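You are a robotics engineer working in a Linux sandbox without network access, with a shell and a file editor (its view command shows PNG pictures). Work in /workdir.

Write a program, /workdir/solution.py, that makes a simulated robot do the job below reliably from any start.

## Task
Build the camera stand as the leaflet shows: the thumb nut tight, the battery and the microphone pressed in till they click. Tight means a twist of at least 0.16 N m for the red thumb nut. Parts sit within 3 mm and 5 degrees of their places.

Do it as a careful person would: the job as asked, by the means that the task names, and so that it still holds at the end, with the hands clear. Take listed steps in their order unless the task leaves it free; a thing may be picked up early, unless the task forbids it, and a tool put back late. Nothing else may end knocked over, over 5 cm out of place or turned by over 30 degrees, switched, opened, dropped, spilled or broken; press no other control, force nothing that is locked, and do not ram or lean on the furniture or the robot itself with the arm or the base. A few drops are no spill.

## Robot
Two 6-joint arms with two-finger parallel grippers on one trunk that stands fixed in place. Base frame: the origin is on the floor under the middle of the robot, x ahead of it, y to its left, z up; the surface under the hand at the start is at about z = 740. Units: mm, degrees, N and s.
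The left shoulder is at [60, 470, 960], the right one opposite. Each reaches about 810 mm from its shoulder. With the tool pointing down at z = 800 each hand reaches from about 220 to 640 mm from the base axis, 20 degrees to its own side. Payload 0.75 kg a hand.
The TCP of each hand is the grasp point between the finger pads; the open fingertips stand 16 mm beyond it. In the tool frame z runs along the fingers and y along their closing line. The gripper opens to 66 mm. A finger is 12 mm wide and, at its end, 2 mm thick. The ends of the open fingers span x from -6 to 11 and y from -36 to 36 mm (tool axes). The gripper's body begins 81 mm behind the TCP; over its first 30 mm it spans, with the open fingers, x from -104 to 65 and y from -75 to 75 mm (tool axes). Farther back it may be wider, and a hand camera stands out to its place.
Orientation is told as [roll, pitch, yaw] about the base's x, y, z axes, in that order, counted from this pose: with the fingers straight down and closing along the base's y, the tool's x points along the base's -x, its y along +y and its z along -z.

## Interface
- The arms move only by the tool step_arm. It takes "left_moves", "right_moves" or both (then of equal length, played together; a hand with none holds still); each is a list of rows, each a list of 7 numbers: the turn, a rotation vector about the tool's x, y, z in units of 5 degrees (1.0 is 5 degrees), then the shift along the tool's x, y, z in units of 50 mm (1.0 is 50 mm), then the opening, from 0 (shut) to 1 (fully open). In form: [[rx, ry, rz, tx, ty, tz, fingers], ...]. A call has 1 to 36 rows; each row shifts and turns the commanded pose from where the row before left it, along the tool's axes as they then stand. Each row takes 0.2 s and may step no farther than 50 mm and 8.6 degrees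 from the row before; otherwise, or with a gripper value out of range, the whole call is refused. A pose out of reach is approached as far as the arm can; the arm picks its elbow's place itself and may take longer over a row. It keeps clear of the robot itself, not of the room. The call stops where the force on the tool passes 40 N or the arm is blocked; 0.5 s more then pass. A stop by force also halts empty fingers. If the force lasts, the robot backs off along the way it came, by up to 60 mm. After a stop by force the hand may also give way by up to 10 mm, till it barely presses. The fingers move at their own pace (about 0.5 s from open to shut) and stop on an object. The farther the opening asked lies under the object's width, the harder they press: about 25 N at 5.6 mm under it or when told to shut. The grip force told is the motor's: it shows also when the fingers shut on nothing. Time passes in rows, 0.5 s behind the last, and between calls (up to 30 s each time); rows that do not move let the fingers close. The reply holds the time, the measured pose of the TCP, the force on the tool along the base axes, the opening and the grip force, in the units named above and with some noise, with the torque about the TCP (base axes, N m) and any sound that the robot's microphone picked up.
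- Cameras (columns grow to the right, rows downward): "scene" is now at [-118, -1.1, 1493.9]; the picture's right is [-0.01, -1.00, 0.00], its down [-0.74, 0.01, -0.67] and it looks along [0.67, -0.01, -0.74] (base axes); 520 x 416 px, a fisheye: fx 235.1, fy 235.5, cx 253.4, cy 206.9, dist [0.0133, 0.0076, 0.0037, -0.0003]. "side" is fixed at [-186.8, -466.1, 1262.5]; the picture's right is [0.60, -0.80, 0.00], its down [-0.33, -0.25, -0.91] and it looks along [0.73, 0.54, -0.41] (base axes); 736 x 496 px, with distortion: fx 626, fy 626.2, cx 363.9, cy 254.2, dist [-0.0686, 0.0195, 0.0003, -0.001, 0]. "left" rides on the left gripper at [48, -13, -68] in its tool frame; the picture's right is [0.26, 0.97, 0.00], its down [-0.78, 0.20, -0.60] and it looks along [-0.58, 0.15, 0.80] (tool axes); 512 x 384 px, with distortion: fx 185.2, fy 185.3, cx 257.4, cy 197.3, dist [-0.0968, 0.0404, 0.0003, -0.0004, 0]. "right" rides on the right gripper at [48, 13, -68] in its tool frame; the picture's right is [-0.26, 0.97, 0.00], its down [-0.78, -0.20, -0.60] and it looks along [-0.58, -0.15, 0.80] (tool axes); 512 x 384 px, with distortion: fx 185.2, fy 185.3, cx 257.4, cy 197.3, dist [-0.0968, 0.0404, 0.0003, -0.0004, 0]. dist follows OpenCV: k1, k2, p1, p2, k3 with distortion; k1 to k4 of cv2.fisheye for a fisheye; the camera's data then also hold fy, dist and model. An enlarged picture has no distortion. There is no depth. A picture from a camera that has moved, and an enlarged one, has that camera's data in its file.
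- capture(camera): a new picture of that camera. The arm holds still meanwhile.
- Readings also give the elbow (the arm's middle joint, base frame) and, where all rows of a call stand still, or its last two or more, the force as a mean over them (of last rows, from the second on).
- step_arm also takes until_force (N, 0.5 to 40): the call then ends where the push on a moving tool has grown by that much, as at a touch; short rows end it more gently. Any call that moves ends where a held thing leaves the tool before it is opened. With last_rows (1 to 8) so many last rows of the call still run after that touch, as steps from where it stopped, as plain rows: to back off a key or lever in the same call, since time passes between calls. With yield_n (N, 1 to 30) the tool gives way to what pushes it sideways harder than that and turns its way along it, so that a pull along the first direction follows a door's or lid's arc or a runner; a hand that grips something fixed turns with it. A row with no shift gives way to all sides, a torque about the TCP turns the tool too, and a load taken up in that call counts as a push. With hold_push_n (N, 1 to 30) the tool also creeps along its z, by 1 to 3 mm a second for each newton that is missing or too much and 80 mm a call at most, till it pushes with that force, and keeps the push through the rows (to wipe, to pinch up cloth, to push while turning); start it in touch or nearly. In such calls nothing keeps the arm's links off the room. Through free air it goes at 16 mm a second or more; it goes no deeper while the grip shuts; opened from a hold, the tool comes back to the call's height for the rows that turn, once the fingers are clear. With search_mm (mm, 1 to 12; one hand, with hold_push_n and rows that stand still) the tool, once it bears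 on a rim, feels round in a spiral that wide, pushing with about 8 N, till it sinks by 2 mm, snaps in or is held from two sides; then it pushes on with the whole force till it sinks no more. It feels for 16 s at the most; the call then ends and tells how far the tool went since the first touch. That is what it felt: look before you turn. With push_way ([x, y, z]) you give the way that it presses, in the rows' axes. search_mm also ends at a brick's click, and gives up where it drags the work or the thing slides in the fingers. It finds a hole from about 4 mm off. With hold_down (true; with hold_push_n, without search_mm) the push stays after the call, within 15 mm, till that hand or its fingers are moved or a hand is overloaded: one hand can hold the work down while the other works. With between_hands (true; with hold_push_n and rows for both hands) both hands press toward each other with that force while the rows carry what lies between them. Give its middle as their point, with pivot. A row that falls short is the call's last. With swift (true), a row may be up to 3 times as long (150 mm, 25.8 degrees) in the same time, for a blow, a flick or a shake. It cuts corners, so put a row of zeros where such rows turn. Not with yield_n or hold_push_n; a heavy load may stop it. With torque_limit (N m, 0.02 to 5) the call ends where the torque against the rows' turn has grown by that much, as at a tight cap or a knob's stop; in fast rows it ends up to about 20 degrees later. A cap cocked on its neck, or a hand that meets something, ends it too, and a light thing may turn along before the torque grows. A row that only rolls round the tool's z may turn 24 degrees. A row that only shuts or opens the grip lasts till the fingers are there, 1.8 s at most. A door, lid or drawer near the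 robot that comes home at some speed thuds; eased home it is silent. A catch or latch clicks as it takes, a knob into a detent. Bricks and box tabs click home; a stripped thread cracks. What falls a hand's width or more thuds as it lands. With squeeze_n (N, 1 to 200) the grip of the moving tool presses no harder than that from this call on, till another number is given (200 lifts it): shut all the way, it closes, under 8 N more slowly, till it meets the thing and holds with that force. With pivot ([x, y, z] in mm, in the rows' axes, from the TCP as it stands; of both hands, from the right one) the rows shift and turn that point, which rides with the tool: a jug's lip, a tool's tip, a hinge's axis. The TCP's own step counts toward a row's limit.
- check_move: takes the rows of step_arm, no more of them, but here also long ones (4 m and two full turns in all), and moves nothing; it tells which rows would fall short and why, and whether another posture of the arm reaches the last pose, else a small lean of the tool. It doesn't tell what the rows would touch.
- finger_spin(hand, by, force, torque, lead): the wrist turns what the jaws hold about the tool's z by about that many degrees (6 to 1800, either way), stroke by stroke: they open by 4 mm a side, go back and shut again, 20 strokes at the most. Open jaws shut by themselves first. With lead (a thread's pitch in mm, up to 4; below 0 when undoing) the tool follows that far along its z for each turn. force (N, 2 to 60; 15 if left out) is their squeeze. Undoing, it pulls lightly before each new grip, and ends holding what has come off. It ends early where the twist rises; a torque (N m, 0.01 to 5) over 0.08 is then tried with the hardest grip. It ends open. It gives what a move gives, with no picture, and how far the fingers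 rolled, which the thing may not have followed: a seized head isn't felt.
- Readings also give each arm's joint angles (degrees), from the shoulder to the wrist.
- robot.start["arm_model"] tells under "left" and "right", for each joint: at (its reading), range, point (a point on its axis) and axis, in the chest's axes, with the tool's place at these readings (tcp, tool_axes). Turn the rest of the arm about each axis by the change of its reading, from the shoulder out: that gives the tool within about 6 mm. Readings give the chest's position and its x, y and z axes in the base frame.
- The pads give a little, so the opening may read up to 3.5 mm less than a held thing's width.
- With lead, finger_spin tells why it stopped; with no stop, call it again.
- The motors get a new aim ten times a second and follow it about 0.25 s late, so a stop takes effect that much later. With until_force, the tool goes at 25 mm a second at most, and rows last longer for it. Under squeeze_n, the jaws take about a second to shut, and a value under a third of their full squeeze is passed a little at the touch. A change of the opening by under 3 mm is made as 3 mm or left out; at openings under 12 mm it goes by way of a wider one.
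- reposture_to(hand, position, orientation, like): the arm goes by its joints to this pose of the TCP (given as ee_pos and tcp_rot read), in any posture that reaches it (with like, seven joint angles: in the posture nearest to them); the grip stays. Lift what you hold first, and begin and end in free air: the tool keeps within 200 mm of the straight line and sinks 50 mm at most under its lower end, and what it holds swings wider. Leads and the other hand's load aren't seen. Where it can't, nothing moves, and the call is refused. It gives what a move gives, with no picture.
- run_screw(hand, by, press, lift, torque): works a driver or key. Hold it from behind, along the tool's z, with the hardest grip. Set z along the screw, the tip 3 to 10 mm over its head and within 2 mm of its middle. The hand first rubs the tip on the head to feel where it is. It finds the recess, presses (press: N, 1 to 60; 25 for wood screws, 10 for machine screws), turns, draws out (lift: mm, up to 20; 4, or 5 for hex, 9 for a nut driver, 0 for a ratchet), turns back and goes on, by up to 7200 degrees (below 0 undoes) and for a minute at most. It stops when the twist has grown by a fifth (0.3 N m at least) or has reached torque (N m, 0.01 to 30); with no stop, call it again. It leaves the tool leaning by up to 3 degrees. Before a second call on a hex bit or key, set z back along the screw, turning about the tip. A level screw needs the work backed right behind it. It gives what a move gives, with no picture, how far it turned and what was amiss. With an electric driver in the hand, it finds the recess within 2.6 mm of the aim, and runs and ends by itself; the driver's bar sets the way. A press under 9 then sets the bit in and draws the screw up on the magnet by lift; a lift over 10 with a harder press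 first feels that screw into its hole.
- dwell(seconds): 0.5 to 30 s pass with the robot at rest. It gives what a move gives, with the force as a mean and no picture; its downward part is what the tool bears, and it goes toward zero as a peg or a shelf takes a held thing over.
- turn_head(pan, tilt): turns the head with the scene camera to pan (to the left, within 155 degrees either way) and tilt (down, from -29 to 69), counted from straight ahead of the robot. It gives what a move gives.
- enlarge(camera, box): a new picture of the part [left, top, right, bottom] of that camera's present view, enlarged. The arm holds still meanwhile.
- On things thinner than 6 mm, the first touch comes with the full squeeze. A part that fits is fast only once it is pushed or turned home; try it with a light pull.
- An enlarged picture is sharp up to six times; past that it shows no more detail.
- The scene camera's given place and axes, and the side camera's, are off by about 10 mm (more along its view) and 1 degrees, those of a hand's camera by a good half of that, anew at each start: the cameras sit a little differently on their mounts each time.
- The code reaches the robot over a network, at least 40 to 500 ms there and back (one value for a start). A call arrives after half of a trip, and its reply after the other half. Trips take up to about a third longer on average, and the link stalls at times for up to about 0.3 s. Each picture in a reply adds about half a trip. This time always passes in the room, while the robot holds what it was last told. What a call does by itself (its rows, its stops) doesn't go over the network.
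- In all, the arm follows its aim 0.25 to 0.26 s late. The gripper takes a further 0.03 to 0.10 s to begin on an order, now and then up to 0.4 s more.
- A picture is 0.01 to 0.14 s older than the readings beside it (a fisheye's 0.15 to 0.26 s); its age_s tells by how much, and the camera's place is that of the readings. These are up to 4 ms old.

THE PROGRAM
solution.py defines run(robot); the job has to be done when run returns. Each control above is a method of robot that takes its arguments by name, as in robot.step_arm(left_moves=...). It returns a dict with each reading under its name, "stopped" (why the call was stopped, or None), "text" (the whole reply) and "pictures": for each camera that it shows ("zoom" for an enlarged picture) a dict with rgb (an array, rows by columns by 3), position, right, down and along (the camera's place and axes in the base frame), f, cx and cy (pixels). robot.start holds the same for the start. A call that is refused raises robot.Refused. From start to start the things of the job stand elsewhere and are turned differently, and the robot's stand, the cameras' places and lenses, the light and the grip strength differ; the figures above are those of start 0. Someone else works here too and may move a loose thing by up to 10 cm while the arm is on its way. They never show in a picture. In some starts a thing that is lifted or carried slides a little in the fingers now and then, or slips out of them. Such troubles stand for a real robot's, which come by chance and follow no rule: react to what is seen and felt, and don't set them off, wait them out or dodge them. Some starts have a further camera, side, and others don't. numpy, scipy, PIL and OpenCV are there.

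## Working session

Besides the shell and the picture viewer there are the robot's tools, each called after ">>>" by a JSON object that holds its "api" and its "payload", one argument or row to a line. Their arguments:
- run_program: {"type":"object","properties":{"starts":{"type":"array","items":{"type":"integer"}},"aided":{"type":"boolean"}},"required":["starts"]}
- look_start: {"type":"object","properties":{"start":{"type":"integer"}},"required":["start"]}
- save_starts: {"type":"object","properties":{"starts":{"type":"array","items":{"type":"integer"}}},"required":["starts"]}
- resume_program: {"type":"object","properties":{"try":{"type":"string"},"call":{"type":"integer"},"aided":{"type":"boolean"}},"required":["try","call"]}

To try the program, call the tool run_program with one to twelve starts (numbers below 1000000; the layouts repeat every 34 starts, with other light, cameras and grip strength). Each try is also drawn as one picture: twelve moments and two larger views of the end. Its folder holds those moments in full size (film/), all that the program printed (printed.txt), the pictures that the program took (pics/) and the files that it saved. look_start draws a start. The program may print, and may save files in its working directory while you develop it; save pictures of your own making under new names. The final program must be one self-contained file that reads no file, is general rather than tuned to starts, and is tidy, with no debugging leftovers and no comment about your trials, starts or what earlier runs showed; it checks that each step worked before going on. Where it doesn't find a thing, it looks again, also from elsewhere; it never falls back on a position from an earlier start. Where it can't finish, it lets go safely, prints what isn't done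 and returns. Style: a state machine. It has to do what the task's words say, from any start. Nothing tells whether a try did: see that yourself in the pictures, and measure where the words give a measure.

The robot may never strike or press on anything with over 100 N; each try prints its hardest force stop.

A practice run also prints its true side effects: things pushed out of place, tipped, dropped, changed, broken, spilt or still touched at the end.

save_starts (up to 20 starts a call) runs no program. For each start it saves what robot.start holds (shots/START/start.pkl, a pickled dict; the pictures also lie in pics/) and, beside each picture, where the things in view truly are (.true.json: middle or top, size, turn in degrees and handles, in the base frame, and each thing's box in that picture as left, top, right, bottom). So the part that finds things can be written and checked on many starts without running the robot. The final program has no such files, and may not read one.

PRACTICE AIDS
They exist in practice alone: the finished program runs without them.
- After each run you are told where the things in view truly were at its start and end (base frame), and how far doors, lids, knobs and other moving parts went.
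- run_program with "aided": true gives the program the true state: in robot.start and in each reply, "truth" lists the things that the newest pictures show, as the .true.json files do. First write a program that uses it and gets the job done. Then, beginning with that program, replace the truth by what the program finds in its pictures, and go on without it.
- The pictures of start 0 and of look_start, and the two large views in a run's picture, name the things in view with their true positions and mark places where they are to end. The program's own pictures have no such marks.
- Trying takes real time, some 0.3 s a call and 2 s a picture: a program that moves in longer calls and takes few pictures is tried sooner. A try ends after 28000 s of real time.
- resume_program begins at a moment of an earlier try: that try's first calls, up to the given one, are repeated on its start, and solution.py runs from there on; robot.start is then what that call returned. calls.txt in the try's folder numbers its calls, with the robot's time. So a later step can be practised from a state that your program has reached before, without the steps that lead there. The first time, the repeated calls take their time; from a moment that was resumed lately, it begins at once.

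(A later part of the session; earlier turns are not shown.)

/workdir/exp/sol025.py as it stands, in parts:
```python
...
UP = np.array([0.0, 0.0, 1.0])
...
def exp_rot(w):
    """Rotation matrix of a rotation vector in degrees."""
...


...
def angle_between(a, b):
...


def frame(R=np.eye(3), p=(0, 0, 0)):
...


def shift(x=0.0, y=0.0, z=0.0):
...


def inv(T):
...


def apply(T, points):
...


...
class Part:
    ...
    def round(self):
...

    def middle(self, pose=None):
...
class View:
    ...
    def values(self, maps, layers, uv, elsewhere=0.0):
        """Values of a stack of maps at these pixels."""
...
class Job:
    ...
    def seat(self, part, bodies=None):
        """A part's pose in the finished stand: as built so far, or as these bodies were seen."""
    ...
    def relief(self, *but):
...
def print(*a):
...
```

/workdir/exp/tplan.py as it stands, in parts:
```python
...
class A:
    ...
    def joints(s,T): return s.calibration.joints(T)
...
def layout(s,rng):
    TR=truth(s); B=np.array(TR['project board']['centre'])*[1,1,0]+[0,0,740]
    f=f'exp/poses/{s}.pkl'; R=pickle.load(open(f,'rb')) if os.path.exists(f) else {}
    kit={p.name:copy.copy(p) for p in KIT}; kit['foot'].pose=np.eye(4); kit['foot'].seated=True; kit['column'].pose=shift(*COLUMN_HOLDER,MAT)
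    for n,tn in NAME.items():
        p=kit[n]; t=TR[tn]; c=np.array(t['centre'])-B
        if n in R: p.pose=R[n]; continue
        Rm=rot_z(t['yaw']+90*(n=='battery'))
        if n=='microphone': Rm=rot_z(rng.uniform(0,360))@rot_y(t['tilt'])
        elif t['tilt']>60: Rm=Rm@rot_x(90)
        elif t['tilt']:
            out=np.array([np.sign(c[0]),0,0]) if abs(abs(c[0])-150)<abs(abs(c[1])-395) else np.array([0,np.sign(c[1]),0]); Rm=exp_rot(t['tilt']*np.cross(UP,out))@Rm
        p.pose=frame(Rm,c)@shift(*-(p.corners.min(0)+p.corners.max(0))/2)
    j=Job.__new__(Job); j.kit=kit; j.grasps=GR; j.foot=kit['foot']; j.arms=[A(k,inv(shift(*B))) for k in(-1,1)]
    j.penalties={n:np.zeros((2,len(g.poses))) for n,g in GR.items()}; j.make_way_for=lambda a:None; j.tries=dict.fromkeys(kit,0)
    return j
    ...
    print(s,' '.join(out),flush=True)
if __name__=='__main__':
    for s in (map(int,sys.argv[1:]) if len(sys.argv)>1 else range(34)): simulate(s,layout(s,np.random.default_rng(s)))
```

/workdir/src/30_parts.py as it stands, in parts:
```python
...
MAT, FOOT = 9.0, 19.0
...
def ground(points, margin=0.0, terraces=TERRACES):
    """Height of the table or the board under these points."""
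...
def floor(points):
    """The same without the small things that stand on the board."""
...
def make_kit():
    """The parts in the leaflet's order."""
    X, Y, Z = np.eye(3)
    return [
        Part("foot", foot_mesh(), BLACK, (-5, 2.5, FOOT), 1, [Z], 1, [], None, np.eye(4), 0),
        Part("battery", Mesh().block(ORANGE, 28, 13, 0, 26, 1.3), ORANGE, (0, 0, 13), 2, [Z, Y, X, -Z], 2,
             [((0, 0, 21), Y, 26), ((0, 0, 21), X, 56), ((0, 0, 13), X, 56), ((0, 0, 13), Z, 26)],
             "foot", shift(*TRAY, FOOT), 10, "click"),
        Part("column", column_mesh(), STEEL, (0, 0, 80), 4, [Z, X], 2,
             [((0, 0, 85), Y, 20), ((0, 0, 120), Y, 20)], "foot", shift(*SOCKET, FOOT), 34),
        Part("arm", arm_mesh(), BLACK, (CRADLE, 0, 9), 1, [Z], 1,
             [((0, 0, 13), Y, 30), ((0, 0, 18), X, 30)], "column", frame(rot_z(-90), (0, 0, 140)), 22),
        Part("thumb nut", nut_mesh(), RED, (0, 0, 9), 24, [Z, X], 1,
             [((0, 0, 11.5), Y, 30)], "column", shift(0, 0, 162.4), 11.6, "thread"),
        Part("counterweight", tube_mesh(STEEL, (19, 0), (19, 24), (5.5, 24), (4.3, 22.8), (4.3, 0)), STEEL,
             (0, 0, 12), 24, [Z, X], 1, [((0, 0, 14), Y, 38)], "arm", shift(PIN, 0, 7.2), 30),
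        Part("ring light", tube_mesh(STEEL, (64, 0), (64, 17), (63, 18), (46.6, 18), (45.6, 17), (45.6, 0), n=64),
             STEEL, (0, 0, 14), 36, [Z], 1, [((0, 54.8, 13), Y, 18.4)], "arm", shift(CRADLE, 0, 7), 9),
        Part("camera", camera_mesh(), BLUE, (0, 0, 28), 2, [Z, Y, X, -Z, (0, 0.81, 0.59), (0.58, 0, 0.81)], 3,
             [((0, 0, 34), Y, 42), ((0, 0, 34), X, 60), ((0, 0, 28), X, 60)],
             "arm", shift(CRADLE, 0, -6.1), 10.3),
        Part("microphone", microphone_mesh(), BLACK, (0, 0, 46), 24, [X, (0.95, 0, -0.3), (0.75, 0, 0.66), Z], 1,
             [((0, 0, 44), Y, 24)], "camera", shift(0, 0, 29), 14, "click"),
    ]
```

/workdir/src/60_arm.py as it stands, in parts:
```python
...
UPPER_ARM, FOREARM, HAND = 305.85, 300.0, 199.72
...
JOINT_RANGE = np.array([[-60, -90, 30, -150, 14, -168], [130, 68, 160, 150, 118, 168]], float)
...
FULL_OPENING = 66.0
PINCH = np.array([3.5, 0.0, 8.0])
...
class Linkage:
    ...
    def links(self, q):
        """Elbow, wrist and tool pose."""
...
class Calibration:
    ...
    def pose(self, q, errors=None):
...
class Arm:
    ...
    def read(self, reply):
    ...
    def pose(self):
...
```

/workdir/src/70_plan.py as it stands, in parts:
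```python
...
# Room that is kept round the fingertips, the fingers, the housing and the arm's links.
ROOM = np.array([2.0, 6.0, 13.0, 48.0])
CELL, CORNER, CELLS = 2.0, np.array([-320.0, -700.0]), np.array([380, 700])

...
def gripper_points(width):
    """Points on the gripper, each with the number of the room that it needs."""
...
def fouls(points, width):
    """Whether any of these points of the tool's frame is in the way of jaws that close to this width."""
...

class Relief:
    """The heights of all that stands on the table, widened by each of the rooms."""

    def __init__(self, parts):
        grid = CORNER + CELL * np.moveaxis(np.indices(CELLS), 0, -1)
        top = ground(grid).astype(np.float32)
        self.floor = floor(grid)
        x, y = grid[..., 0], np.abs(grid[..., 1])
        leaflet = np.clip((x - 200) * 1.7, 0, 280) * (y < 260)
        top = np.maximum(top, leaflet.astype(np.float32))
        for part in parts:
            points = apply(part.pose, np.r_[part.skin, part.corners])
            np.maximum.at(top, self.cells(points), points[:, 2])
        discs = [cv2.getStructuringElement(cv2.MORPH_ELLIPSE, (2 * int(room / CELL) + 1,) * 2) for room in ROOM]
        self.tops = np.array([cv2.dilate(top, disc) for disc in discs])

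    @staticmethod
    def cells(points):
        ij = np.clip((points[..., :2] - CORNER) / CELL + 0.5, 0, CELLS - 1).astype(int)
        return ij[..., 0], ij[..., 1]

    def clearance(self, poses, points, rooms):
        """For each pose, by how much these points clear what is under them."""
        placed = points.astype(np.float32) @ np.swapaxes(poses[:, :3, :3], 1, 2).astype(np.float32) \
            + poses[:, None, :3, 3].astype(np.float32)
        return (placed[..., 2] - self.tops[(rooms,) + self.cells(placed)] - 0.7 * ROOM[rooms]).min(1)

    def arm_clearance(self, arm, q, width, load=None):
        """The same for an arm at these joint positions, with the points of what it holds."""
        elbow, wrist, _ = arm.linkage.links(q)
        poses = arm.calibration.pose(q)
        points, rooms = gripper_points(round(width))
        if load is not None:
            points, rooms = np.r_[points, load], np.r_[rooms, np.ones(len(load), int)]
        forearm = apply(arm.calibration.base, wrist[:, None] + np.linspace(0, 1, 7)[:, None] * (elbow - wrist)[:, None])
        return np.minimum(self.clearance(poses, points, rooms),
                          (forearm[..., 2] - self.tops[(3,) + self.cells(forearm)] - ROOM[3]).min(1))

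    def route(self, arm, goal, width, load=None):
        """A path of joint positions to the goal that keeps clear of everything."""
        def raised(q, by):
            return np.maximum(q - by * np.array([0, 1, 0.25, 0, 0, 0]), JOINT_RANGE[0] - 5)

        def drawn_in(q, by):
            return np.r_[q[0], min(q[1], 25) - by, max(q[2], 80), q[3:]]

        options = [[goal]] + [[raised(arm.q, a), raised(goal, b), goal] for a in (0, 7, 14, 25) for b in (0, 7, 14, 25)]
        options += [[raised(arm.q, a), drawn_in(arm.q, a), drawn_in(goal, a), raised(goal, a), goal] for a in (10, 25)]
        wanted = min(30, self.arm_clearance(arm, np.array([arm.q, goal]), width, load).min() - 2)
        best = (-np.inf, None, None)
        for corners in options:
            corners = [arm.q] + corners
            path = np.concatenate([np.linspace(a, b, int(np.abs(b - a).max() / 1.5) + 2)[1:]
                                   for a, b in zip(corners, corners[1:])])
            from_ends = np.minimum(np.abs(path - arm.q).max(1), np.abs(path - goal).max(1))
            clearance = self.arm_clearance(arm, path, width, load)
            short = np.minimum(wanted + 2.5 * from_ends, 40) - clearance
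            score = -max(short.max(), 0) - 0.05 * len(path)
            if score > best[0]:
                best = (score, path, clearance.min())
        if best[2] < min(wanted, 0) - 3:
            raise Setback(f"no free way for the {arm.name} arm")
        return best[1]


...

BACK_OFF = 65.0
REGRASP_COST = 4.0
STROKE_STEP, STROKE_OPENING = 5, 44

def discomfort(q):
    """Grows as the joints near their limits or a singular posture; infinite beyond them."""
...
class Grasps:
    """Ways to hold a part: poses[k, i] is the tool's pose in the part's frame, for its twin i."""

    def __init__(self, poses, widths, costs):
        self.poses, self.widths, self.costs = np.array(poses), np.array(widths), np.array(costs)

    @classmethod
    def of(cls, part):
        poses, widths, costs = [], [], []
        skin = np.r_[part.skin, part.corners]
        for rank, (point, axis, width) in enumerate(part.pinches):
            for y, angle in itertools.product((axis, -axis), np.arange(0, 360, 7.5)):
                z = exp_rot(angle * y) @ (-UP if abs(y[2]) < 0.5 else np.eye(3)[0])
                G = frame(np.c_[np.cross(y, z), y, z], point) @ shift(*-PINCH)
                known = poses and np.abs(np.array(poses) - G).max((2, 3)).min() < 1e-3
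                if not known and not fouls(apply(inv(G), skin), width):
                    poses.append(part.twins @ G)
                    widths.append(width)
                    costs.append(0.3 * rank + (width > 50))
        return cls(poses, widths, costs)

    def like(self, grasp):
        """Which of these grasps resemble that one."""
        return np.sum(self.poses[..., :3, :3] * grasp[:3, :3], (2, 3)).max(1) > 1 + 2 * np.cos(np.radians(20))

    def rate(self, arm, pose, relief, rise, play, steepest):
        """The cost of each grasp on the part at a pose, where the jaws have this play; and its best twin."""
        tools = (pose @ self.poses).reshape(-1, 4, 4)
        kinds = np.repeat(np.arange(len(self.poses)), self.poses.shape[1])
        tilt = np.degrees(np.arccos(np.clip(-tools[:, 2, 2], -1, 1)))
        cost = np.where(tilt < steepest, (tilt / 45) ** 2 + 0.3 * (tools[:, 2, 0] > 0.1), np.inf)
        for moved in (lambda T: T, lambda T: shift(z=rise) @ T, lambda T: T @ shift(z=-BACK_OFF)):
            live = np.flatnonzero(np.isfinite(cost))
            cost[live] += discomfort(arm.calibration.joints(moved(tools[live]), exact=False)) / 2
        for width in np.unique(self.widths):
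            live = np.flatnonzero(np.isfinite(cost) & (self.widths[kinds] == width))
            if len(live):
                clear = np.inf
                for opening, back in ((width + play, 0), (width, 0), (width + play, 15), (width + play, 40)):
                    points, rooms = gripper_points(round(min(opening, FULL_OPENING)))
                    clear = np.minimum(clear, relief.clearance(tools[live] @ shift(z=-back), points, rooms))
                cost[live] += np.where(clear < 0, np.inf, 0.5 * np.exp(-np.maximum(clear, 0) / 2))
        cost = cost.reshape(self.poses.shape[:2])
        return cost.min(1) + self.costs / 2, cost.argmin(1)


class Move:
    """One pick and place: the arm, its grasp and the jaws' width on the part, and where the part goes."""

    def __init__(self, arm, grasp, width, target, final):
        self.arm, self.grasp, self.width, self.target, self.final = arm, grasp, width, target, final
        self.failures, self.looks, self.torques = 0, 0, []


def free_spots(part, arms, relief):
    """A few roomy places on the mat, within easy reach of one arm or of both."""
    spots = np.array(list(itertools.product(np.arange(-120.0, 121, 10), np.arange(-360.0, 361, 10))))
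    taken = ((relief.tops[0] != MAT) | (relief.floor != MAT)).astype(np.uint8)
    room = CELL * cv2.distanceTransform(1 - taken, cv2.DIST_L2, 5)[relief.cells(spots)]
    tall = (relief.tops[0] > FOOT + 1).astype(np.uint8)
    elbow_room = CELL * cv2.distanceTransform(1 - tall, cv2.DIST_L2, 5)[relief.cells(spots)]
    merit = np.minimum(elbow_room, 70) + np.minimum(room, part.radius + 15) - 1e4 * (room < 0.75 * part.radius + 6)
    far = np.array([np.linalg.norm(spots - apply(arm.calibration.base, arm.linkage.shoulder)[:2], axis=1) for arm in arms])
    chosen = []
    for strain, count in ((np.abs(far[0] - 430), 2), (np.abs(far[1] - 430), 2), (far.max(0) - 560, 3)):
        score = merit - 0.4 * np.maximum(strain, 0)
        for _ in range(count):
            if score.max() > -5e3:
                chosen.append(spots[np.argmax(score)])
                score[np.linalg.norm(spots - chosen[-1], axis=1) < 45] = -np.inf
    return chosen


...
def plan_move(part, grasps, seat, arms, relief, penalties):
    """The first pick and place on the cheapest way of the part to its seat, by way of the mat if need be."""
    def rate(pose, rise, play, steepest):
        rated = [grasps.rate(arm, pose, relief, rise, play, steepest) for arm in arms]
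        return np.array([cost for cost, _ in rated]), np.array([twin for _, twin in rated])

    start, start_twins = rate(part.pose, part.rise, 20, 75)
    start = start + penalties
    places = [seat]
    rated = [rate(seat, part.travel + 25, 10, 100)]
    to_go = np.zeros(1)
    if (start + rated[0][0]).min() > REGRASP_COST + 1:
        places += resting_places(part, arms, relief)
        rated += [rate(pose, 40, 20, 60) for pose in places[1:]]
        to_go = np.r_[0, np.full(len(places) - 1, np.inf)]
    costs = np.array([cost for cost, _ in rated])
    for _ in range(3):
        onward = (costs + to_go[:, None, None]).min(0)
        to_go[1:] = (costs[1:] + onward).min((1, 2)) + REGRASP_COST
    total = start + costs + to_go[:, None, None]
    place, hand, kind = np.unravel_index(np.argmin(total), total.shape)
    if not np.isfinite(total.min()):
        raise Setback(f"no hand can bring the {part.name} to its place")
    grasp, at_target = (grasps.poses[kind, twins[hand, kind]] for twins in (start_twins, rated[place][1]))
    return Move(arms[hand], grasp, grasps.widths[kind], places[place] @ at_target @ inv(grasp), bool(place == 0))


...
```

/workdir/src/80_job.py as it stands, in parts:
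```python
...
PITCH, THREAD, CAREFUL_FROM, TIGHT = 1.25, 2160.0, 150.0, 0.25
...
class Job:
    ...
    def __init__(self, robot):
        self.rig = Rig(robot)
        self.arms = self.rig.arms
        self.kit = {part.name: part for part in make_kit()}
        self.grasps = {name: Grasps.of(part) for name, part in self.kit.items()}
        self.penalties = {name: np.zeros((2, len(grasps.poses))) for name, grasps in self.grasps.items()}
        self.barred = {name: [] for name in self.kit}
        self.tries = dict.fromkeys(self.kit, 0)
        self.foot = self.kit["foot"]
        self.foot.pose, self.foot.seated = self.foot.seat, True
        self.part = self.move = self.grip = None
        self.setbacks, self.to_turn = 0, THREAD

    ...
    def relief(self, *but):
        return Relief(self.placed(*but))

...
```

```bash
cd /workdir && cat > exp/twhy.py <<'E'
exec(open('/workdir/exp/tplan.py').read().split("if __name__")[0])
def why(j,p,pose,relief,play,rise):
    G=GR[p.name]; tools=(pose@G.poses).reshape(-1,4,4); kinds=np.repeat(np.arange(len(G.poses)),G.poses.shape[1]); tilt=np.degrees(np.arccos(np.clip(-tools[:,2,2],-1,1)))
    clear=np.array([min(relief.clearance(T[None]@shift(z=-b),*gripper_points(round(min(o,66))))[0] for o,b in((G.widths[k]+play,0),(G.widths[k],0),(G.widths[k]+play,15),(G.widths[k]+play,40))) if t<100 else -99 for T,k,t in zip(tools,kinds,tilt)])
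    for arm in j.arms:
        Q=[arm.calibration.joints(m,exact=False) for m in(tools,shift(z=rise)@tools,tools@shift(z=-BACK_OFF))]
        viol=np.max([np.maximum(JOINT_RANGE[0]-q,q-JOINT_RANGE[1]).max(1) for q in Q],0)
        bad=np.maximum(viol,0)+np.maximum(-clear,0)
        if bad.min()>40: continue
        print('   ',arm.name,'reach',(viol[tilt<100]<0).sum(),'clear',(clear>0).sum(),'both',((viol<0)&(clear>0)).sum(),end=' | ')
        for i in np.argsort(bad)[:2]: print('t%.0f w%d c%.1f'%(tilt[i],G.widths[kinds[i]],clear[i]),Q[0][i].round(),'v%.0f'%viol[i],end=' ')
        print()
for a in sys.argv[1:]:
    s,n=a.split(':'); s=int(s); j=layout(s,np.random.default_rng(s))
    for p in j.kit.values():
        if p.name.startswith(n): break
        if p.base: p.pose=j.seat(p); p.seated=True
    print(s,p.name,p.middle().round(),'axis',p.pose[:3,2].round(1),'x',p.pose[:3,0].round(1)); why(j,p,p.pose,j.relief(p),20,p.rise)
E
python3 exp/twhy.py 0:thu 0:mic 1:cam 2:mic 7:bat 7:mic 9:mic 12:mic 14:mic 17:mic 19:bat 20:mic 21:bat 23:bat 23:mic 26:bat 28:mic 30:mic 31:mic 32:mic 33:rin
```

```text
0 thumb nut [ 173. -195.   14.] axis [-0.8  0.2  0.6] x [ 0.6 -0.1  0.8]
    L reach 0 clear 12 both 0 | t10 w30 c4.5 [47. 77. 16. -5. 79. 38.] v14 t20 w30 c0.2 [ 50.  77.  16. -18.  78.  32.] v14 
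    R reach 77 clear 12 both 0 | t37 w30 c-5.7 [ 28.  66.  44. -21.  37.  74.] v-2 t34 w30 c-3.0 [ 29.  72.  31. -22.  49.  60.] v4 
0 microphone [ 104. -101.   21.] axis [ 1. -0. -0.] x [0. 0. 1.]
    L reach 0 clear 0 both 0 | t33 w24 c-4.5 [  43.   78.   16.   11.  118. -133.] v14 t38 w24 c-5.4 [  39.   79.   16.   24.  115. -138.] v14 
    R reach 59 clear 0 both 0 | t33 w24 c-4.5 [  26.   78.   16.   27.  106. -153.] v14 t38 w24 c-5.4 [  29.   79.   16.   20.  118. -145.] v14 
1 camera [129.  52.  37.] axis [-0. -0.  1.] x [-0.4  0.9 -0. ]
    L reach 24 clear 31 both 0 | t0 w60 c18.6 [27. 74. 16. -0. 90. 50.] v14 t7 w60 c16.3 [26. 75. 16.  5. 94. 48.] v14 
    R reach 0 clear 31 both 0 | t7 w60 c16.3 [46. 75. 16.  3. 96. 24.] v14 t0 w60 c18.6 [47. 75. 16. -0. 89. 24.] v14 
2 microphone [168. -91.  13.] axis [ 0.9 -0.5 -0.2] x [ 0.1 -0.1  1. ]
    L reach 0 clear 0 both 0 | t6 w24 c-1.8 [44. 77. 16. -4. 83. 16.] v14 t18 w24 c-2.0 [41. 77. 16.  9. 71. 15.] v14 
    R reach 30 clear 0 both 0 | t46 w24 c-15.8 [29. 63. 57. 43. 21. 33.] v-5 t32 w24 c-13.5 [31. 70. 34. 12. 45. 60.] v2 
7 battery [187. 312.  14.] axis [-0. -0.  1.] x [-0.1 -1.  -0. ]
    L reach 10 clear 17 both 0 | t20 w26 c10.7 [  7.  77.  16.  20.  87. -92.] v14 t13 w26 c11.0 [  9.  76.  16.  13.  86. -89.] v14 
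    R reach 0 clear 17 both 0 | t13 w26 c11.0 [ 52.  76.  16.  -8.  98. 149.] v14 t50 w26 c5.9 [ 55.  80.  16. -28. 128. 144.] v14 
7 microphone [  89. -373.   21.] axis [-1.   0.1  0. ] x [0. 0. 1.]
    L reach 0 clear 0 both 0 | t29 w24 c-8.8 [ 59.  77.  16. -17. 111.  51.] v14 t29 w24 c-8.8 [  60.   77.   16.  -17.  111. -128.] v14 
    R reach 209 clear 0 both 0 | t29 w24 c-8.8 [ 1. 56. 60. 32. 65. -8.] v-12 t30 w24 c-9.2 [  1.  51.  71.  36.  53. -12.] v-17 
9 microphone [ 205. -363.   12.] axis [0.5 0.8 0. ] x [ 0. -0.  1.]
    L reach 0 clear 16 both 0 | t39 w24 c0.8 [ 54.  79.  16. -36. 100. 110.] v14 t24 w24 c0.8 [ 52.  78.  16. -22.  95. 109.] v14 
    R reach 22 clear 16 both 0 | t48 w24 c-4.2 [ 11.  66.  50.  51.  31. -89.] v-2 t41 w24 c-4.4 [ 13.  67.  46.  33.  34. 108.] v-1 
12 microphone [ 255. -338.   12.] axis [ 0.3 -0.9 -0.1] x [ 0.1 -0.1  1. ]
    L reach 0 clear 10 both 0 | t13 w24 c0.6 [ 47.  77.  16.  -2. 100. -25.] v14 t20 w24 c0.3 [ 47.  77.  16.  -5. 107. -25.] v14 
    R reach 10 clear 10 both 0 | t41 w24 c-10.8 [ 22.  67.  46. -13.  27. -72.] v-1 t41 w24 c-10.8 [ 21.  66.  47. -13.  26. 107.] v-2 
14 microphone [ 139. -415.   12.] axis [-1.   0.3  0. ] x [ 0. -0.  1.]
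    L reach 0 clear 0 both 0 | t15 w24 c-3.4 [ 57.  77.  16. -11.  97.  40.] v14 t15 w24 c-3.4 [  58.   77.   16.  -11.   98. -140.] v14 
    R reach 172 clear 0 both 0 | t15 w24 c-3.4 [ 1. 68. 35. 15. 74. 14.] v-0 t15 w24 c-3.4 [   1.   65.   40.   15.   71. -166.] v-2 
17 microphone [ 145. -351.   21.] axis [ 1.  -0.1 -0. ] x [-0.  -0.1  1. ]
    L reach 0 clear 7 both 0 | t53 w24 c0.1 [  46.   80.   16.   34.  126. -131.] v14 t9 w24 c0.3 [51. 76. 16.  2. 96. 43.] v14 
    R reach 144 clear 7 both 0 | t15 w24 c-0.1 [  18.   61.   48.   -4.   57. -152.] v-7 t15 w24 c-0.1 [17. 62. 44. -4. 59. 28.] v-6 
19 battery [192. 356.  13.] axis [0. 0. 1.] x [0.2 1.  0. ]
    L reach 11 clear 35 both 0 | t8 w56 c3.0 [14. 71. 26. -1. 75.  6.] v7 t8 w56 c11.0 [14. 71. 26. -1. 76.  6.] v8 
    R reach 0 clear 35 both 0 | t8 w26 c11.0 [ 53.  76.  16.  -4.  95. 152.] v14 t0 w56 c3.6 [52. 77. 16.  0. 88. 61.] v14 
20 microphone [-169. -291.   13.] axis [-0.8 -0.6 -0.2] x [-0.2 -0.   1. ]
    L reach 41 clear 0 both 0 | t19 w24 c-4.0 [63. 72. 27.  3. 62. 95.] v4 t22 w24 c-4.5 [ 61.  72.  28.  13.  61. -92.] v4 
    R reach 258 clear 0 both 0 | t14 w24 c-0.3 [  50.   45.   81.   -1.   68. -166.] v-2 t14 w24 c-0.3 [49. 46. 79. -1. 69. 14.] v-22 
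21 battery [132. 353.  22.] axis [0. 0. 1.] x [-0.1  1.   0. ]
    L reach 84 clear 17 both 0 | t38 w26 c10.2 [ 27.  79.  16. -33. 104. 117.] v14 t45 w26 c10.4 [ 29.  80.  16. -39. 107. 118.] v14 
    R reach 0 clear 17 both 0 | t45 w26 c10.4 [ 49.  79.  16.  37.  55. -57.] v14 t53 w56 c2.8 [  48.   80.   16.   40.  120. -126.] v14 
23 battery [200. 332.  14.] axis [-0. -0.  1.] x [0.7 0.7 0. ]
    L reach 24 clear 41 both 0 | t46 w26 c3.7 [ 18.  70.  39. -50.  57.  86.] v2 t46 w26 c-1.1 [ 18.  70.  40. -50.  57. -92.] v2 
    R reach 0 clear 41 both 0 | t14 w26 c10.9 [  52.   76.   16.    1.  102. -173.] v14 t9 w26 c11.2 [53. 76. 16. -2. 80.  8.] v14 
23 microphone [103. -33.  21.] axis [-0.4  0.9  0.1] x [ 0.1 -0.1  1. ]
    L reach 9 clear 0 both 0 | t40 w24 c-4.5 [ 39.  79.  16.  -3. 125. 150.] v14 t40 w24 c-6.4 [ 39.  79.  16.  -3. 125. -29.] v14 
    R reach 0 clear 0 both 0 | t40 w24 c-4.5 [ 32.  79.  16.  38.  96. -81.] v14 t52 w24 c-5.7 [ 29.  82.  16.  52.  83. -94.] v14 
26 battery [134. 362.  24.] axis [-0.1 -0.1  1. ] x [ 1. -0.  0.]
    L reach 81 clear 8 both 0 | t42 w26 c10.2 [ -3.  79.  16.  -7. 127. 175.] v14 t35 w26 c10.0 [ -3.  78.  16.  -7. 121. 175.] v14 
    R reach 0 clear 8 both 0 | t35 w26 c10.0 [  56.   77.   16.   31.  102. -121.] v14 t42 w26 c10.2 [  55.   78.   16.   38.  106. -121.] v14 
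28 microphone [-159. -329.   12.] axis [ 0.6 -0.8  0. ] x [ 0. -0. -1.]
    L reach 51 clear 0 both 0 | t47 w24 c-4.3 [  76.   64.   56.  -55.   33. -123.] v-4 t47 w24 c-4.4 [ 76.  64.  54. -53.  33.  55.] v-4 
    R reach 388 clear 0 both 0 | t15 w24 c-3.2 [ 53.  25. 122. -13.  18. -62.] v-4 t15 w24 c-3.2 [ 52.  25. 123. -12.  18. 116.] v-4 
30 microphone [ 171. -308.   12.] axis [0.1 1.  0. ] x [ 0.  0. -1.]
    L reach 0 clear 0 both 0 | t15 w24 c-3.2 [ 47.  77.  16.  10.  98. -48.] v14 t15 w24 c-3.2 [ 46.  77.  16.  10.  99. 132.] v14 
    R reach 70 clear 0 both 0 | t45 w24 c-7.6 [ 12.  71.  39.  49.  64. -92.] v3 t45 w24 c-7.5 [12. 71. 40. 49. 64. 86.] v3 
31 microphone [-101. -215.   21.] axis [ 0.8 -0.6  0. ] x [ 0. -0. -1.]
    L reach 7 clear 0 both 0 | t54 w24 c-19.5 [ 75.  69.  47. -60.  27.  93.] v1 t54 w24 c-19.5 [ 76.  69.  47. -62.  27. -84.] v1 
    R reach 435 clear 0 both 0 | t31 w24 c-8.6 [ 36.  22. 136. 103.  17. -31.] v-3 t33 w24 c-9.0 [ 31.  24. 133.  88.  26. -21.] v-12 
32 microphone [ -46. -239.   21.] axis [0.5 0.8 0. ] x [ 0.  0. -1.]
    L reach 0 clear 0 both 0 | t15 w24 c-6.9 [ 59.  76.  16.   7. 101. 117.] v14 t15 w24 c-6.9 [ 59.  76.  16.   7. 101. -63.] v14 
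    R reach 300 clear 0 both 0 | t15 w24 c-6.9 [ 32.  42.  85.  16.  60. 146.] v-21 t15 w24 c-6.9 [ 33.  43.  83.  16.  61. -34.] v-25 
33 ring light [ 110. -222.   23.] axis [0. 0. 1.] x [ 1.  -0.1  0. ]
    L reach 0 clear 370 both 0 | t15 w18 c2.6 [ 38.  76.  16.   7.  75. -30.] v14 t0 w18 c3.6 [  42.   76.   16.   -0.   88. -115.] v14 
    R reach 3 clear 370 both 1 | t38 w18 c2.2 [ 30.  67.  42.  22.  38. -37.] v-1 t38 w18 c-11.9 [ 28.  67.  40.  30.  44. -52.] v-1 
```

```bash
cd /workdir && cp -r src exp/src025 && python3 - <<'E'
p='/workdir/src/70_plan.py'; s=open(p).read()
a=s.index("class Relief:"); b=s.index("    def route(")
s=s[:a]+'''class Relief:
    """The heights of all that stands on the table, widened by each of the rooms."""

    def __init__(self, things, room=ROOM):
        grid = CORNER + CELL * np.moveaxis(np.indices(CELLS), 0, -1)
        leaflet = np.clip((grid[..., 0] - 200) * 1.7, 0, 280) * (np.abs(grid[..., 1]) < 260)
        top = np.maximum(ground(grid), leaflet).astype(np.float32)
        for part, pose in things.items():
            points = apply(pose, np.r_[part.skin, part.corners])
            np.maximum.at(top, self.cells(points), points[:, 2])
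        discs = [cv2.getStructuringElement(cv2.MORPH_ELLIPSE, (2 * int(r / CELL) + 1,) * 2) for r in room]
        self.tops = np.array([cv2.dilate(top, disc) + 0.7 * r for disc, r in zip(discs, room)], np.float32)
        self.top, self.floor = top, floor(grid)

    @staticmethod
    def cells(points):
        ij = np.clip((points[..., :2] - CORNER) / CELL + 0.5, 0, CELLS - 1).astype(int)
        return ij[..., 0], ij[..., 1]

    def clearance(self, poses, points, rooms):
        """For each pose, by how much these points clear what is under them."""
        poses = poses.astype(np.float32)
        placed = points.astype(np.float32) @ np.swapaxes(poses[:, :3, :3], 1, 2) + poses[:, None, :3, 3]
        return (placed[..., 2] - self.tops[(rooms,) + self.cells(placed)]).min(1)

    def play(self, tools, width):
        """For each pose of the tool, how much wider than width its jaws can come and go; 0 if it has no room."""
        plays = np.zeros(len(tools))
        live = np.flatnonzero(self.clearance(tools, *gripper_points(round(width))) > 0)
        for play in PLAYS:
            points = gripper_points(round(min(width + play, FULL_OPENING)))
            for back in (0, 15, 40):
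                live = live[self.clearance(tools[live] @ shift(z=-back), *points) > 0]
            plays[live] = play
        return plays

    def arm_clearance(self, arm, q, width, load=None):
        """The clearance of an arm at these joint positions, with the points of what it holds."""
        elbow, wrist, _ = arm.linkage.links(q)
        poses = arm.calibration.pose(q)
        points, rooms = gripper_points(round(width))
        if load is not None:
            points, rooms = np.r_[points, load], np.r_[rooms, np.ones(len(load), int)]
        forearm = wrist[:, None] + np.linspace(0, 1, 7)[:, None] * (elbow - wrist)[:, None]
        forearm = apply(arm.calibration.base, forearm)
        return np.minimum(self.clearance(poses, points, rooms),
                          (forearm[..., 2] - self.tops[(3,) + self.cells(forearm)] - 15).min(1))

'''+s[b:]
s=s.replace('''ROOM = np.array([2.0, 6.0, 13.0, 48.0])
''','''ROOM, SNUG = (2.0, 6.0, 13.0, 48.0), (1.0, 3.0, 6.0, 42.0)
PLAYS = 6.0, 9.0, 13.0, 20.0
''')
a=s.index("    @classmethod\n    def of("); b=s.index("    def like(")
s=s[:a]+'''    @classmethod
    def of(cls, part):
        poses, widths, costs = [], [], []
        skin = np.r_[part.skin, part.corners]
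        for (rank, (point, axis, width)), shy in itertools.product(enumerate(part.pinches), (0.0, SHALLOW)):
            for y, angle in itertools.product((axis, -axis), np.arange(0, 360, 7.5)):
                z = exp_rot(angle * y) @ (-UP if abs(y[2]) < 0.5 else np.eye(3)[0])
                G = frame(np.c_[np.cross(y, z), y, z], point) @ shift(*-PINCH - shy * UP)
                known = poses and np.abs(np.array(poses) - G).max((2, 3)).min() < 1e-3
                if not known and not fouls(apply(inv(G), skin), width):
                    poses.append(part.twins @ G)
                    widths.append(width)
                    costs.append(0.3 * rank + (width > 50) + 0.4 * shy)
        return cls(poses, widths, costs)

'''+s[b:]
a=s.index("    def rate(self"); b=s.index("class Move:")
s=s[:a]+'''    def rate(self, arm, pose, relief, rise, play, steepest):
        """The cost of each grasp on the part at a pose, where the jaws should have this play; and its best twin."""
        tools = (pose @ self.poses).reshape(-1, 4, 4)
        kinds = np.repeat(np.arange(len(self.poses)), self.poses.shape[1])
        tilt = np.degrees(np.arccos(np.clip(-tools[:, 2, 2], -1, 1)))
        cost = np.where(tilt < steepest, (tilt / 45) ** 2 + 0.3 * (tools[:, 2, 0] > 0.1), np.inf)
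        for moved in (lambda T: T, lambda T: shift(z=rise) @ T, lambda T: T @ shift(z=-BACK_OFF)):
            live = np.flatnonzero(np.isfinite(cost))
            cost[live] += discomfort(arm.calibration.joints(moved(tools[live]), exact=False)) / 2
        for width in np.unique(self.widths):
            live = np.flatnonzero(np.isfinite(cost) & (self.widths[kinds] == width))
            plays = relief.play(tools[live], width)
            cost[live] += np.where(plays > 0, 1.2 * np.maximum(1 - plays / play, 0), np.inf)
            live = live[plays > 0]
            cost[live] += 0.5 * np.exp(-relief.clearance(tools[live], *gripper_points(round(width))) / 2)
        cost = cost.reshape(self.poses.shape[:2])
        return cost.min(1) + self.costs / 2, cost.argmin(1)


'''+s[b:]
s=s.replace("BACK_OFF = 65.0\n","BACK_OFF = 65.0\nSHALLOW = 4.5\n")
s=s.replace('''    taken = ((relief.tops[0] != MAT) | (relief.floor != MAT)).astype(np.uint8)''','''    taken = (relief.top != MAT).astype(np.uint8)''').replace("tall = (relief.tops[0] > FOOT + 1)","tall = (relief.top > FOOT + 1)").replace("self.top, self.floor = top, floor(grid)","self.top = cv2.dilate(top, np.ones((3, 3), np.uint8))")
s=s.replace("rate(seat, part.travel + 25, 10, 100)","rate(seat, part.travel + 25, 9, 100)")
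open(p,'w').write(s)
p='/workdir/src/30_parts.py'; s=open(p).read()
s=s.replace('[((0, 0, 44), Y, 24)], "camera"','[((0, 0, 44), Y, 24), ((0, 0, 51), Y, 24), ((0, 0, 24), Y, 16), ((0, 0, 30), Z, 60)],\n             "camera"')
open(p,'w').write(s)
p='/workdir/src/80_job.py'; s=open(p).read()
s=s.replace("return Relief(self.placed(*but))","return Relief({part: part.pose for part in self.placed(*but)}, self.room)").replace("self.setbacks, self.to_turn = 0, THREAD","self.setbacks, self.to_turn, self.room = 0, THREAD, ROOM")
open(p,'w').write(s)
E
sed -i 's/j.foot=kit/j.room=ROOM; j.foot=kit/' exp/tplan.py
python3 - <<'E'
p='/workdir/exp/twhy.py'; s=open(p).read()
s=s.replace("G.widths[k]+play,","G.widths[k]+6,").replace("for m in(tools","for m in(tools").replace("        bad=np.maximum(viol,0)","        far=np.linalg.norm(apply(inv(arm.calibration.base),tools[:,:3,3]-HAND*tools[:,:3,2])-arm.linkage.shoulder,axis=1); viol=viol+np.maximum(far-600,0)\n        bad=np.maximum(viol,0)").replace("bad.min()>40","bad.min()>30")
open(p,'w').write(s)
E
export OMP_NUM_THREADS=1 OPENBLAS_NUM_THREADS=1; time (python3 exp/tplan.py $(seq 0 16) > /tmp/p1.txt 2>&1 & python3 exp/tplan.py $(seq 17 33) > /tmp/p2.txt 2>&1; wait); cat /tmp/p1.txt /tmp/p2.txt | grep -E "FAIL|ROUTE|Error|line"
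```

```text
0 batL6>8 colL22>22 armL30>30 thuR31~30(q67) thuL22>22!ROUTE couR22~22 couL15>15 rinR15>15 camR23>23 mic:FAIL
1 batL4>0 colL8>8 armL7>8 thuR1~0 thuL15>15 couR7~8 couL15>15 rinR37>38 cam:FAIL micR21>67
2 batL3>0 colL15>15 armL14>15 thuR37>38 couR35>52 rinR10>15 camL54>0 mic:FAIL
7 bat:FAIL colL22>22 armL30>30 thuR42>45 couR20~22 couL15>15 rinR15>15 camR45>45 micR25>68
10 batL4>0 colL8>8 armL8>8 thuL7>8!ROUTE couR12~15 couL0>0 rinR15>15 camR22>23 micR47>45
11 batL9>0 colL0>0 armL0>0 thuR35~22(q66) thuL15>15!ROUTE couR22~22 couL15>15!ROUTE rinR30>30 camR45>45w60 micR25>75
15 batL0>0 colL15>15 armL15>15 thuL15>15!ROUTE couR0~0 couL22>22 rinR30>30 camR45>45 micR45>45
17 batL9>8 colL15>15 armL15>15 thuR15~22!ROUTE thuL15>15 couL21>22 rinR30>30 camR44>45 micR15~15 micR45>45
19 bat:FAIL colL22>22 armL30>30 thuL22>22 couR38>38 rinR0>0 camR22>22w60 micR45>45
23 bat:FAIL colL15>15 armL25>22 thuR2~0 thuL22>22 couR0~0 couL22>22 rinR27>30 camR45>45w60 mic:FAIL
24 batL11>8 colL22>22 armL30>30 thuR22>22 couR35>38 rinR0>0 camR45>45w60!ROUTE micR36>52
26 bat:FAIL colL0>0 armL0>0 thuR7~8 thuL0>0 couL3>0 rinR38>38 camR51>52 micR35>52
33 batL0>0 colL15>15 armL22>22 thuR30~30 thuL22>22!ROUTE couL15>15 rin:FAIL camR30~30(q64) camL45>45w60 micR37>52
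real	1m40.802s
user	3m6.456s
sys	0m0.929s
```

```bash
cd /workdir && python3 exp/twhy.py 7:bat 19:bat 23:bat 26:bat 21:bat 20:bat 33:rin; sed -i 's/j.room=ROOM/j.room=eval(os.environ.get("RM","ROOM"))/' exp/tplan.py; RM=SNUG python3 exp/tplan.py 7 19 23 26 33 0 1 2
```

```text
7 battery [187. 312.  14.] axis [-0. -0.  1.] x [-0.1 -1.  -0. ]
19 battery [192. 356.  13.] axis [0. 0. 1.] x [0.2 1.  0. ]
    L reach 23 clear 70 both 0 | t8 w56 c7.5 [14. 71. 27. -1. 75.  6.] v6 t8 w56 c3.0 [14. 71. 26. -1. 75.  6.] v7 
23 battery [200. 332.  14.] axis [-0. -0.  1.] x [0.7 0.7 0. ]
    L reach 49 clear 81 both 0 | t46 w26 c2.0 [ 19.  69.  42. -50.  57. -92.] v1 t46 w26 c6.8 [ 18.  69.  40. -50.  57.  87.] v1 
26 battery [134. 362.  24.] axis [-0.1 -0.1  1. ] x [ 1. -0.  0.]
    L reach 162 clear 16 both 0 | t57 w56 c-12.1 [ 13.  62.  59. -57.  81. 124.] v-6 t64 w56 c-14.2 [ 14.  67.  55. -62.  86. 126.] v-1 
21 battery [132. 353.  22.] axis [0. 0. 1.] x [-0.1  1.   0. ]
    L reach 170 clear 46 both 3 | t52 w26 c2.5 [-1. 59. 65. 58. 69. 63.] v-9 t53 w26 c13.5 [  -1.   58.   65.   58.   69. -117.] v-10 
20 battery [135. 401.  21.] axis [0.  0.3 0.9] x [-0.8 -0.6  0.2]
    L reach 96 clear 47 both 14 | t46 w56 c6.9 [-23.  67.  45.  49.  73. -87.] v-1 t46 w56 c7.0 [-23.  67.  46.  49.  72.  92.] v-1 
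33 ring light [ 110. -222.   23.] axis [0. 0. 1.] x [ 1.  -0.1  0. ]
    R reach 10 clear 800 both 4 | t38 w18 c5.8 [ 32.  66.  42.  11.  35. -18.] v-2 t38 w18 c5.8 [ 30.  65.  44.  23.  38. -37.] v-3 
7 bat:FAIL colL22>22 armL30>30 thuR43>45 couR12~15 couL15>15 rinR15>15 camR30>30 micR21>68
19 batL15>15w56 colL22>22 armL30>30 thuL22>22 couR38>38 rinR0>0 camR22>22w60 micR45>45
23 bat:FAIL colL15>15 armL25>22 thuR6~8 thuL15>15 couR8~8!ROUTE couL8>8 rinR26>30 camR38>38 mic:FAIL
26 batL41>45w56(q64) colL0>0 armL0>0 thuR7~8 thuL0>0 couL3>0 rinR38>38 camR51>52 micR35>52
33 batL0>0 colL15>15 armL22>22 thuR22~22 thuL22>22 couL15>15 rin:FAIL camR22~22(q62) camL38>38w60 micR37>53
0 batL6>8 colL22>22 armL30>30 thuR34>45(q68) couR14~15 couL15>15 rinR15>15 camR30>30 mic:FAIL
1 batL4>0 colL8>8 armL7>8 thuR1~0 thuL15>15 couR7~8 couL8>8 rinR37>38 camL38>38(q62) micR21>67
2 batL3>0 colL15>15 armL14>15 thuR37>38 couR35>52 rinR10>15 camL54>0 micR48~0w60(q67) micR45>45
```

```bash
cd /workdir && cat > /tmp/t.py <<'E'
exec(open('/workdir/exp/tplan.py').read().split("if __name__")[0])
j=layout(33,np.random.default_rng(33))
for p in j.kit.values():
    if p.name=='ring light': break
    if p.base: p.pose=j.seat(p); p.seated=True
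G=GR[p.name]
for j.room in ROOM,SNUG:
  r=j.relief(p)
  for arm in j.arms:
    a,ta=G.rate(arm,p.pose,r,45,20,75); b,tb=G.rate(arm,j.seat(p),r,34,9,100)
    for k in range(len(a)):
        if np.isfinite(min(a[k],b[k])):
            T=G.poses[k,0]; print(arm.name,k,'tilt %.0f camup %.1f'%(angle_between(T[:3,2],-UP),T[2,0]),'%.1f %.1f'%(a[k],b[k]),arm.joints(j.seat(p)@G.poses[k,tb[k]]).round() if np.isfinite(b[k]) else '') if arm.name=='R' else 0
  print(free_spots(p,j.arms,r))
E
python3 /tmp/t.py
```

```text
R 9 tilt 38 camup -0.6 1.6 inf 
R 39 tilt 38 camup -0.6 2.2 inf 
R 54 tilt 38 camup -0.6 2.9 inf 
[array([-70., 310.]), array([-70., 260.]), array([ -80., -310.]), array([  20., -230.]), array([  20., -210.]), array([  70., -210.]), array([ -80., -310.])]
R 9 tilt 38 camup -0.6 1.6 inf 
R 39 tilt 38 camup -0.6 2.2 inf 
R 54 tilt 38 camup -0.6 2.5 inf 
[array([-70., 310.]), array([-70., 260.]), array([ -80., -310.]), array([  20., -230.]), array([  20., -210.]), array([  70., -210.]), array([ -80., -310.])]
```

```bash
cd /workdir && sed -i 's/^G=GR\[p.name\]/p.pinches=p.pinches+[((0,54.8,16),np.eye(3)[1],18.4)]; G=Grasps.of(p); print(sorted(set(round(angle_between(T[:3,2],-UP)) for T in G.poses[:,0])))\nfouls=lambda *a:False; G=Grasps.of(p)/' /tmp/t.py && python3 /tmp/t.py | head -24
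```

```text
[0, 8, 15, 22, 23, 30, 38, 45, 158, 165, 173, 180]
R 5 tilt 38 camup 0.6 1.7 inf 
R 38 tilt 75 camup -1.0 inf 4.6 [  46.   46.   74.  136.   20. -141.]
R 40 tilt 60 camup -0.9 inf 3.0 [ 46.  45.  65.  49.  16. -55.]
R 41 tilt 52 camup -0.8 inf 1.6 [ 44.  47.  56.  40.  34. -52.]
R 42 tilt 45 camup -0.7 2.2 1.3 [ 47.  51.  45.  14.  40. -20.]
R 43 tilt 38 camup -0.6 1.6 inf 
R 53 tilt 38 camup 0.6 2.7 inf 
R 54 tilt 45 camup 0.7 2.7 1.5 [ 44.  50.  49.  27.  43. 141.]
R 55 tilt 52 camup 0.8 inf 2.0 [ 43.  47.  58.  42.  32. 126.]
R 56 tilt 60 camup 0.9 inf 3.4 [ 46.  45.  66.  53.  15. 121.]
R 58 tilt 75 camup 1.0 inf 4.9 [ 46.  46.  75. 138.  21.  37.]
R 101 tilt 38 camup 0.6 2.3 inf 
R 102 tilt 45 camup 0.7 inf 2.8 [  47.   49.   50.  -28.   43. -139.]
R 103 tilt 52 camup 0.8 inf 3.2 [  48.   46.   60.  -43.   33. -124.]
R 134 tilt 75 camup -1.0 inf 5.4 [  46.   45.   76.  137.   21. -142.]
R 136 tilt 60 camup -0.9 inf 3.4 [ 34.  59.  39.  60.  66. -84.]
R 137 tilt 52 camup -0.8 inf 2.5 [ 43.  46.  58.  40.  33. -52.]
R 138 tilt 45 camup -0.7 2.4 2.1 [ 47.  50.  46.  14.  40. -20.]
R 139 tilt 38 camup -0.6 2.2 inf 
R 149 tilt 38 camup 0.6 3.3 inf 
R 150 tilt 45 camup 0.7 3.4 2.4 [ 44.  49.  50.  27.  43. 140.]
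R 151 tilt 52 camup 0.8 inf 2.8 [ 43.  46.  60.  42.  32. 125.]
R 152 tilt 60 camup 0.9 inf 3.6 [34. 58. 40. 61. 65. 94.]Exception ignored on flushing sys.stdout:
BrokenPipeError: [Errno 32] Broken pipe
```

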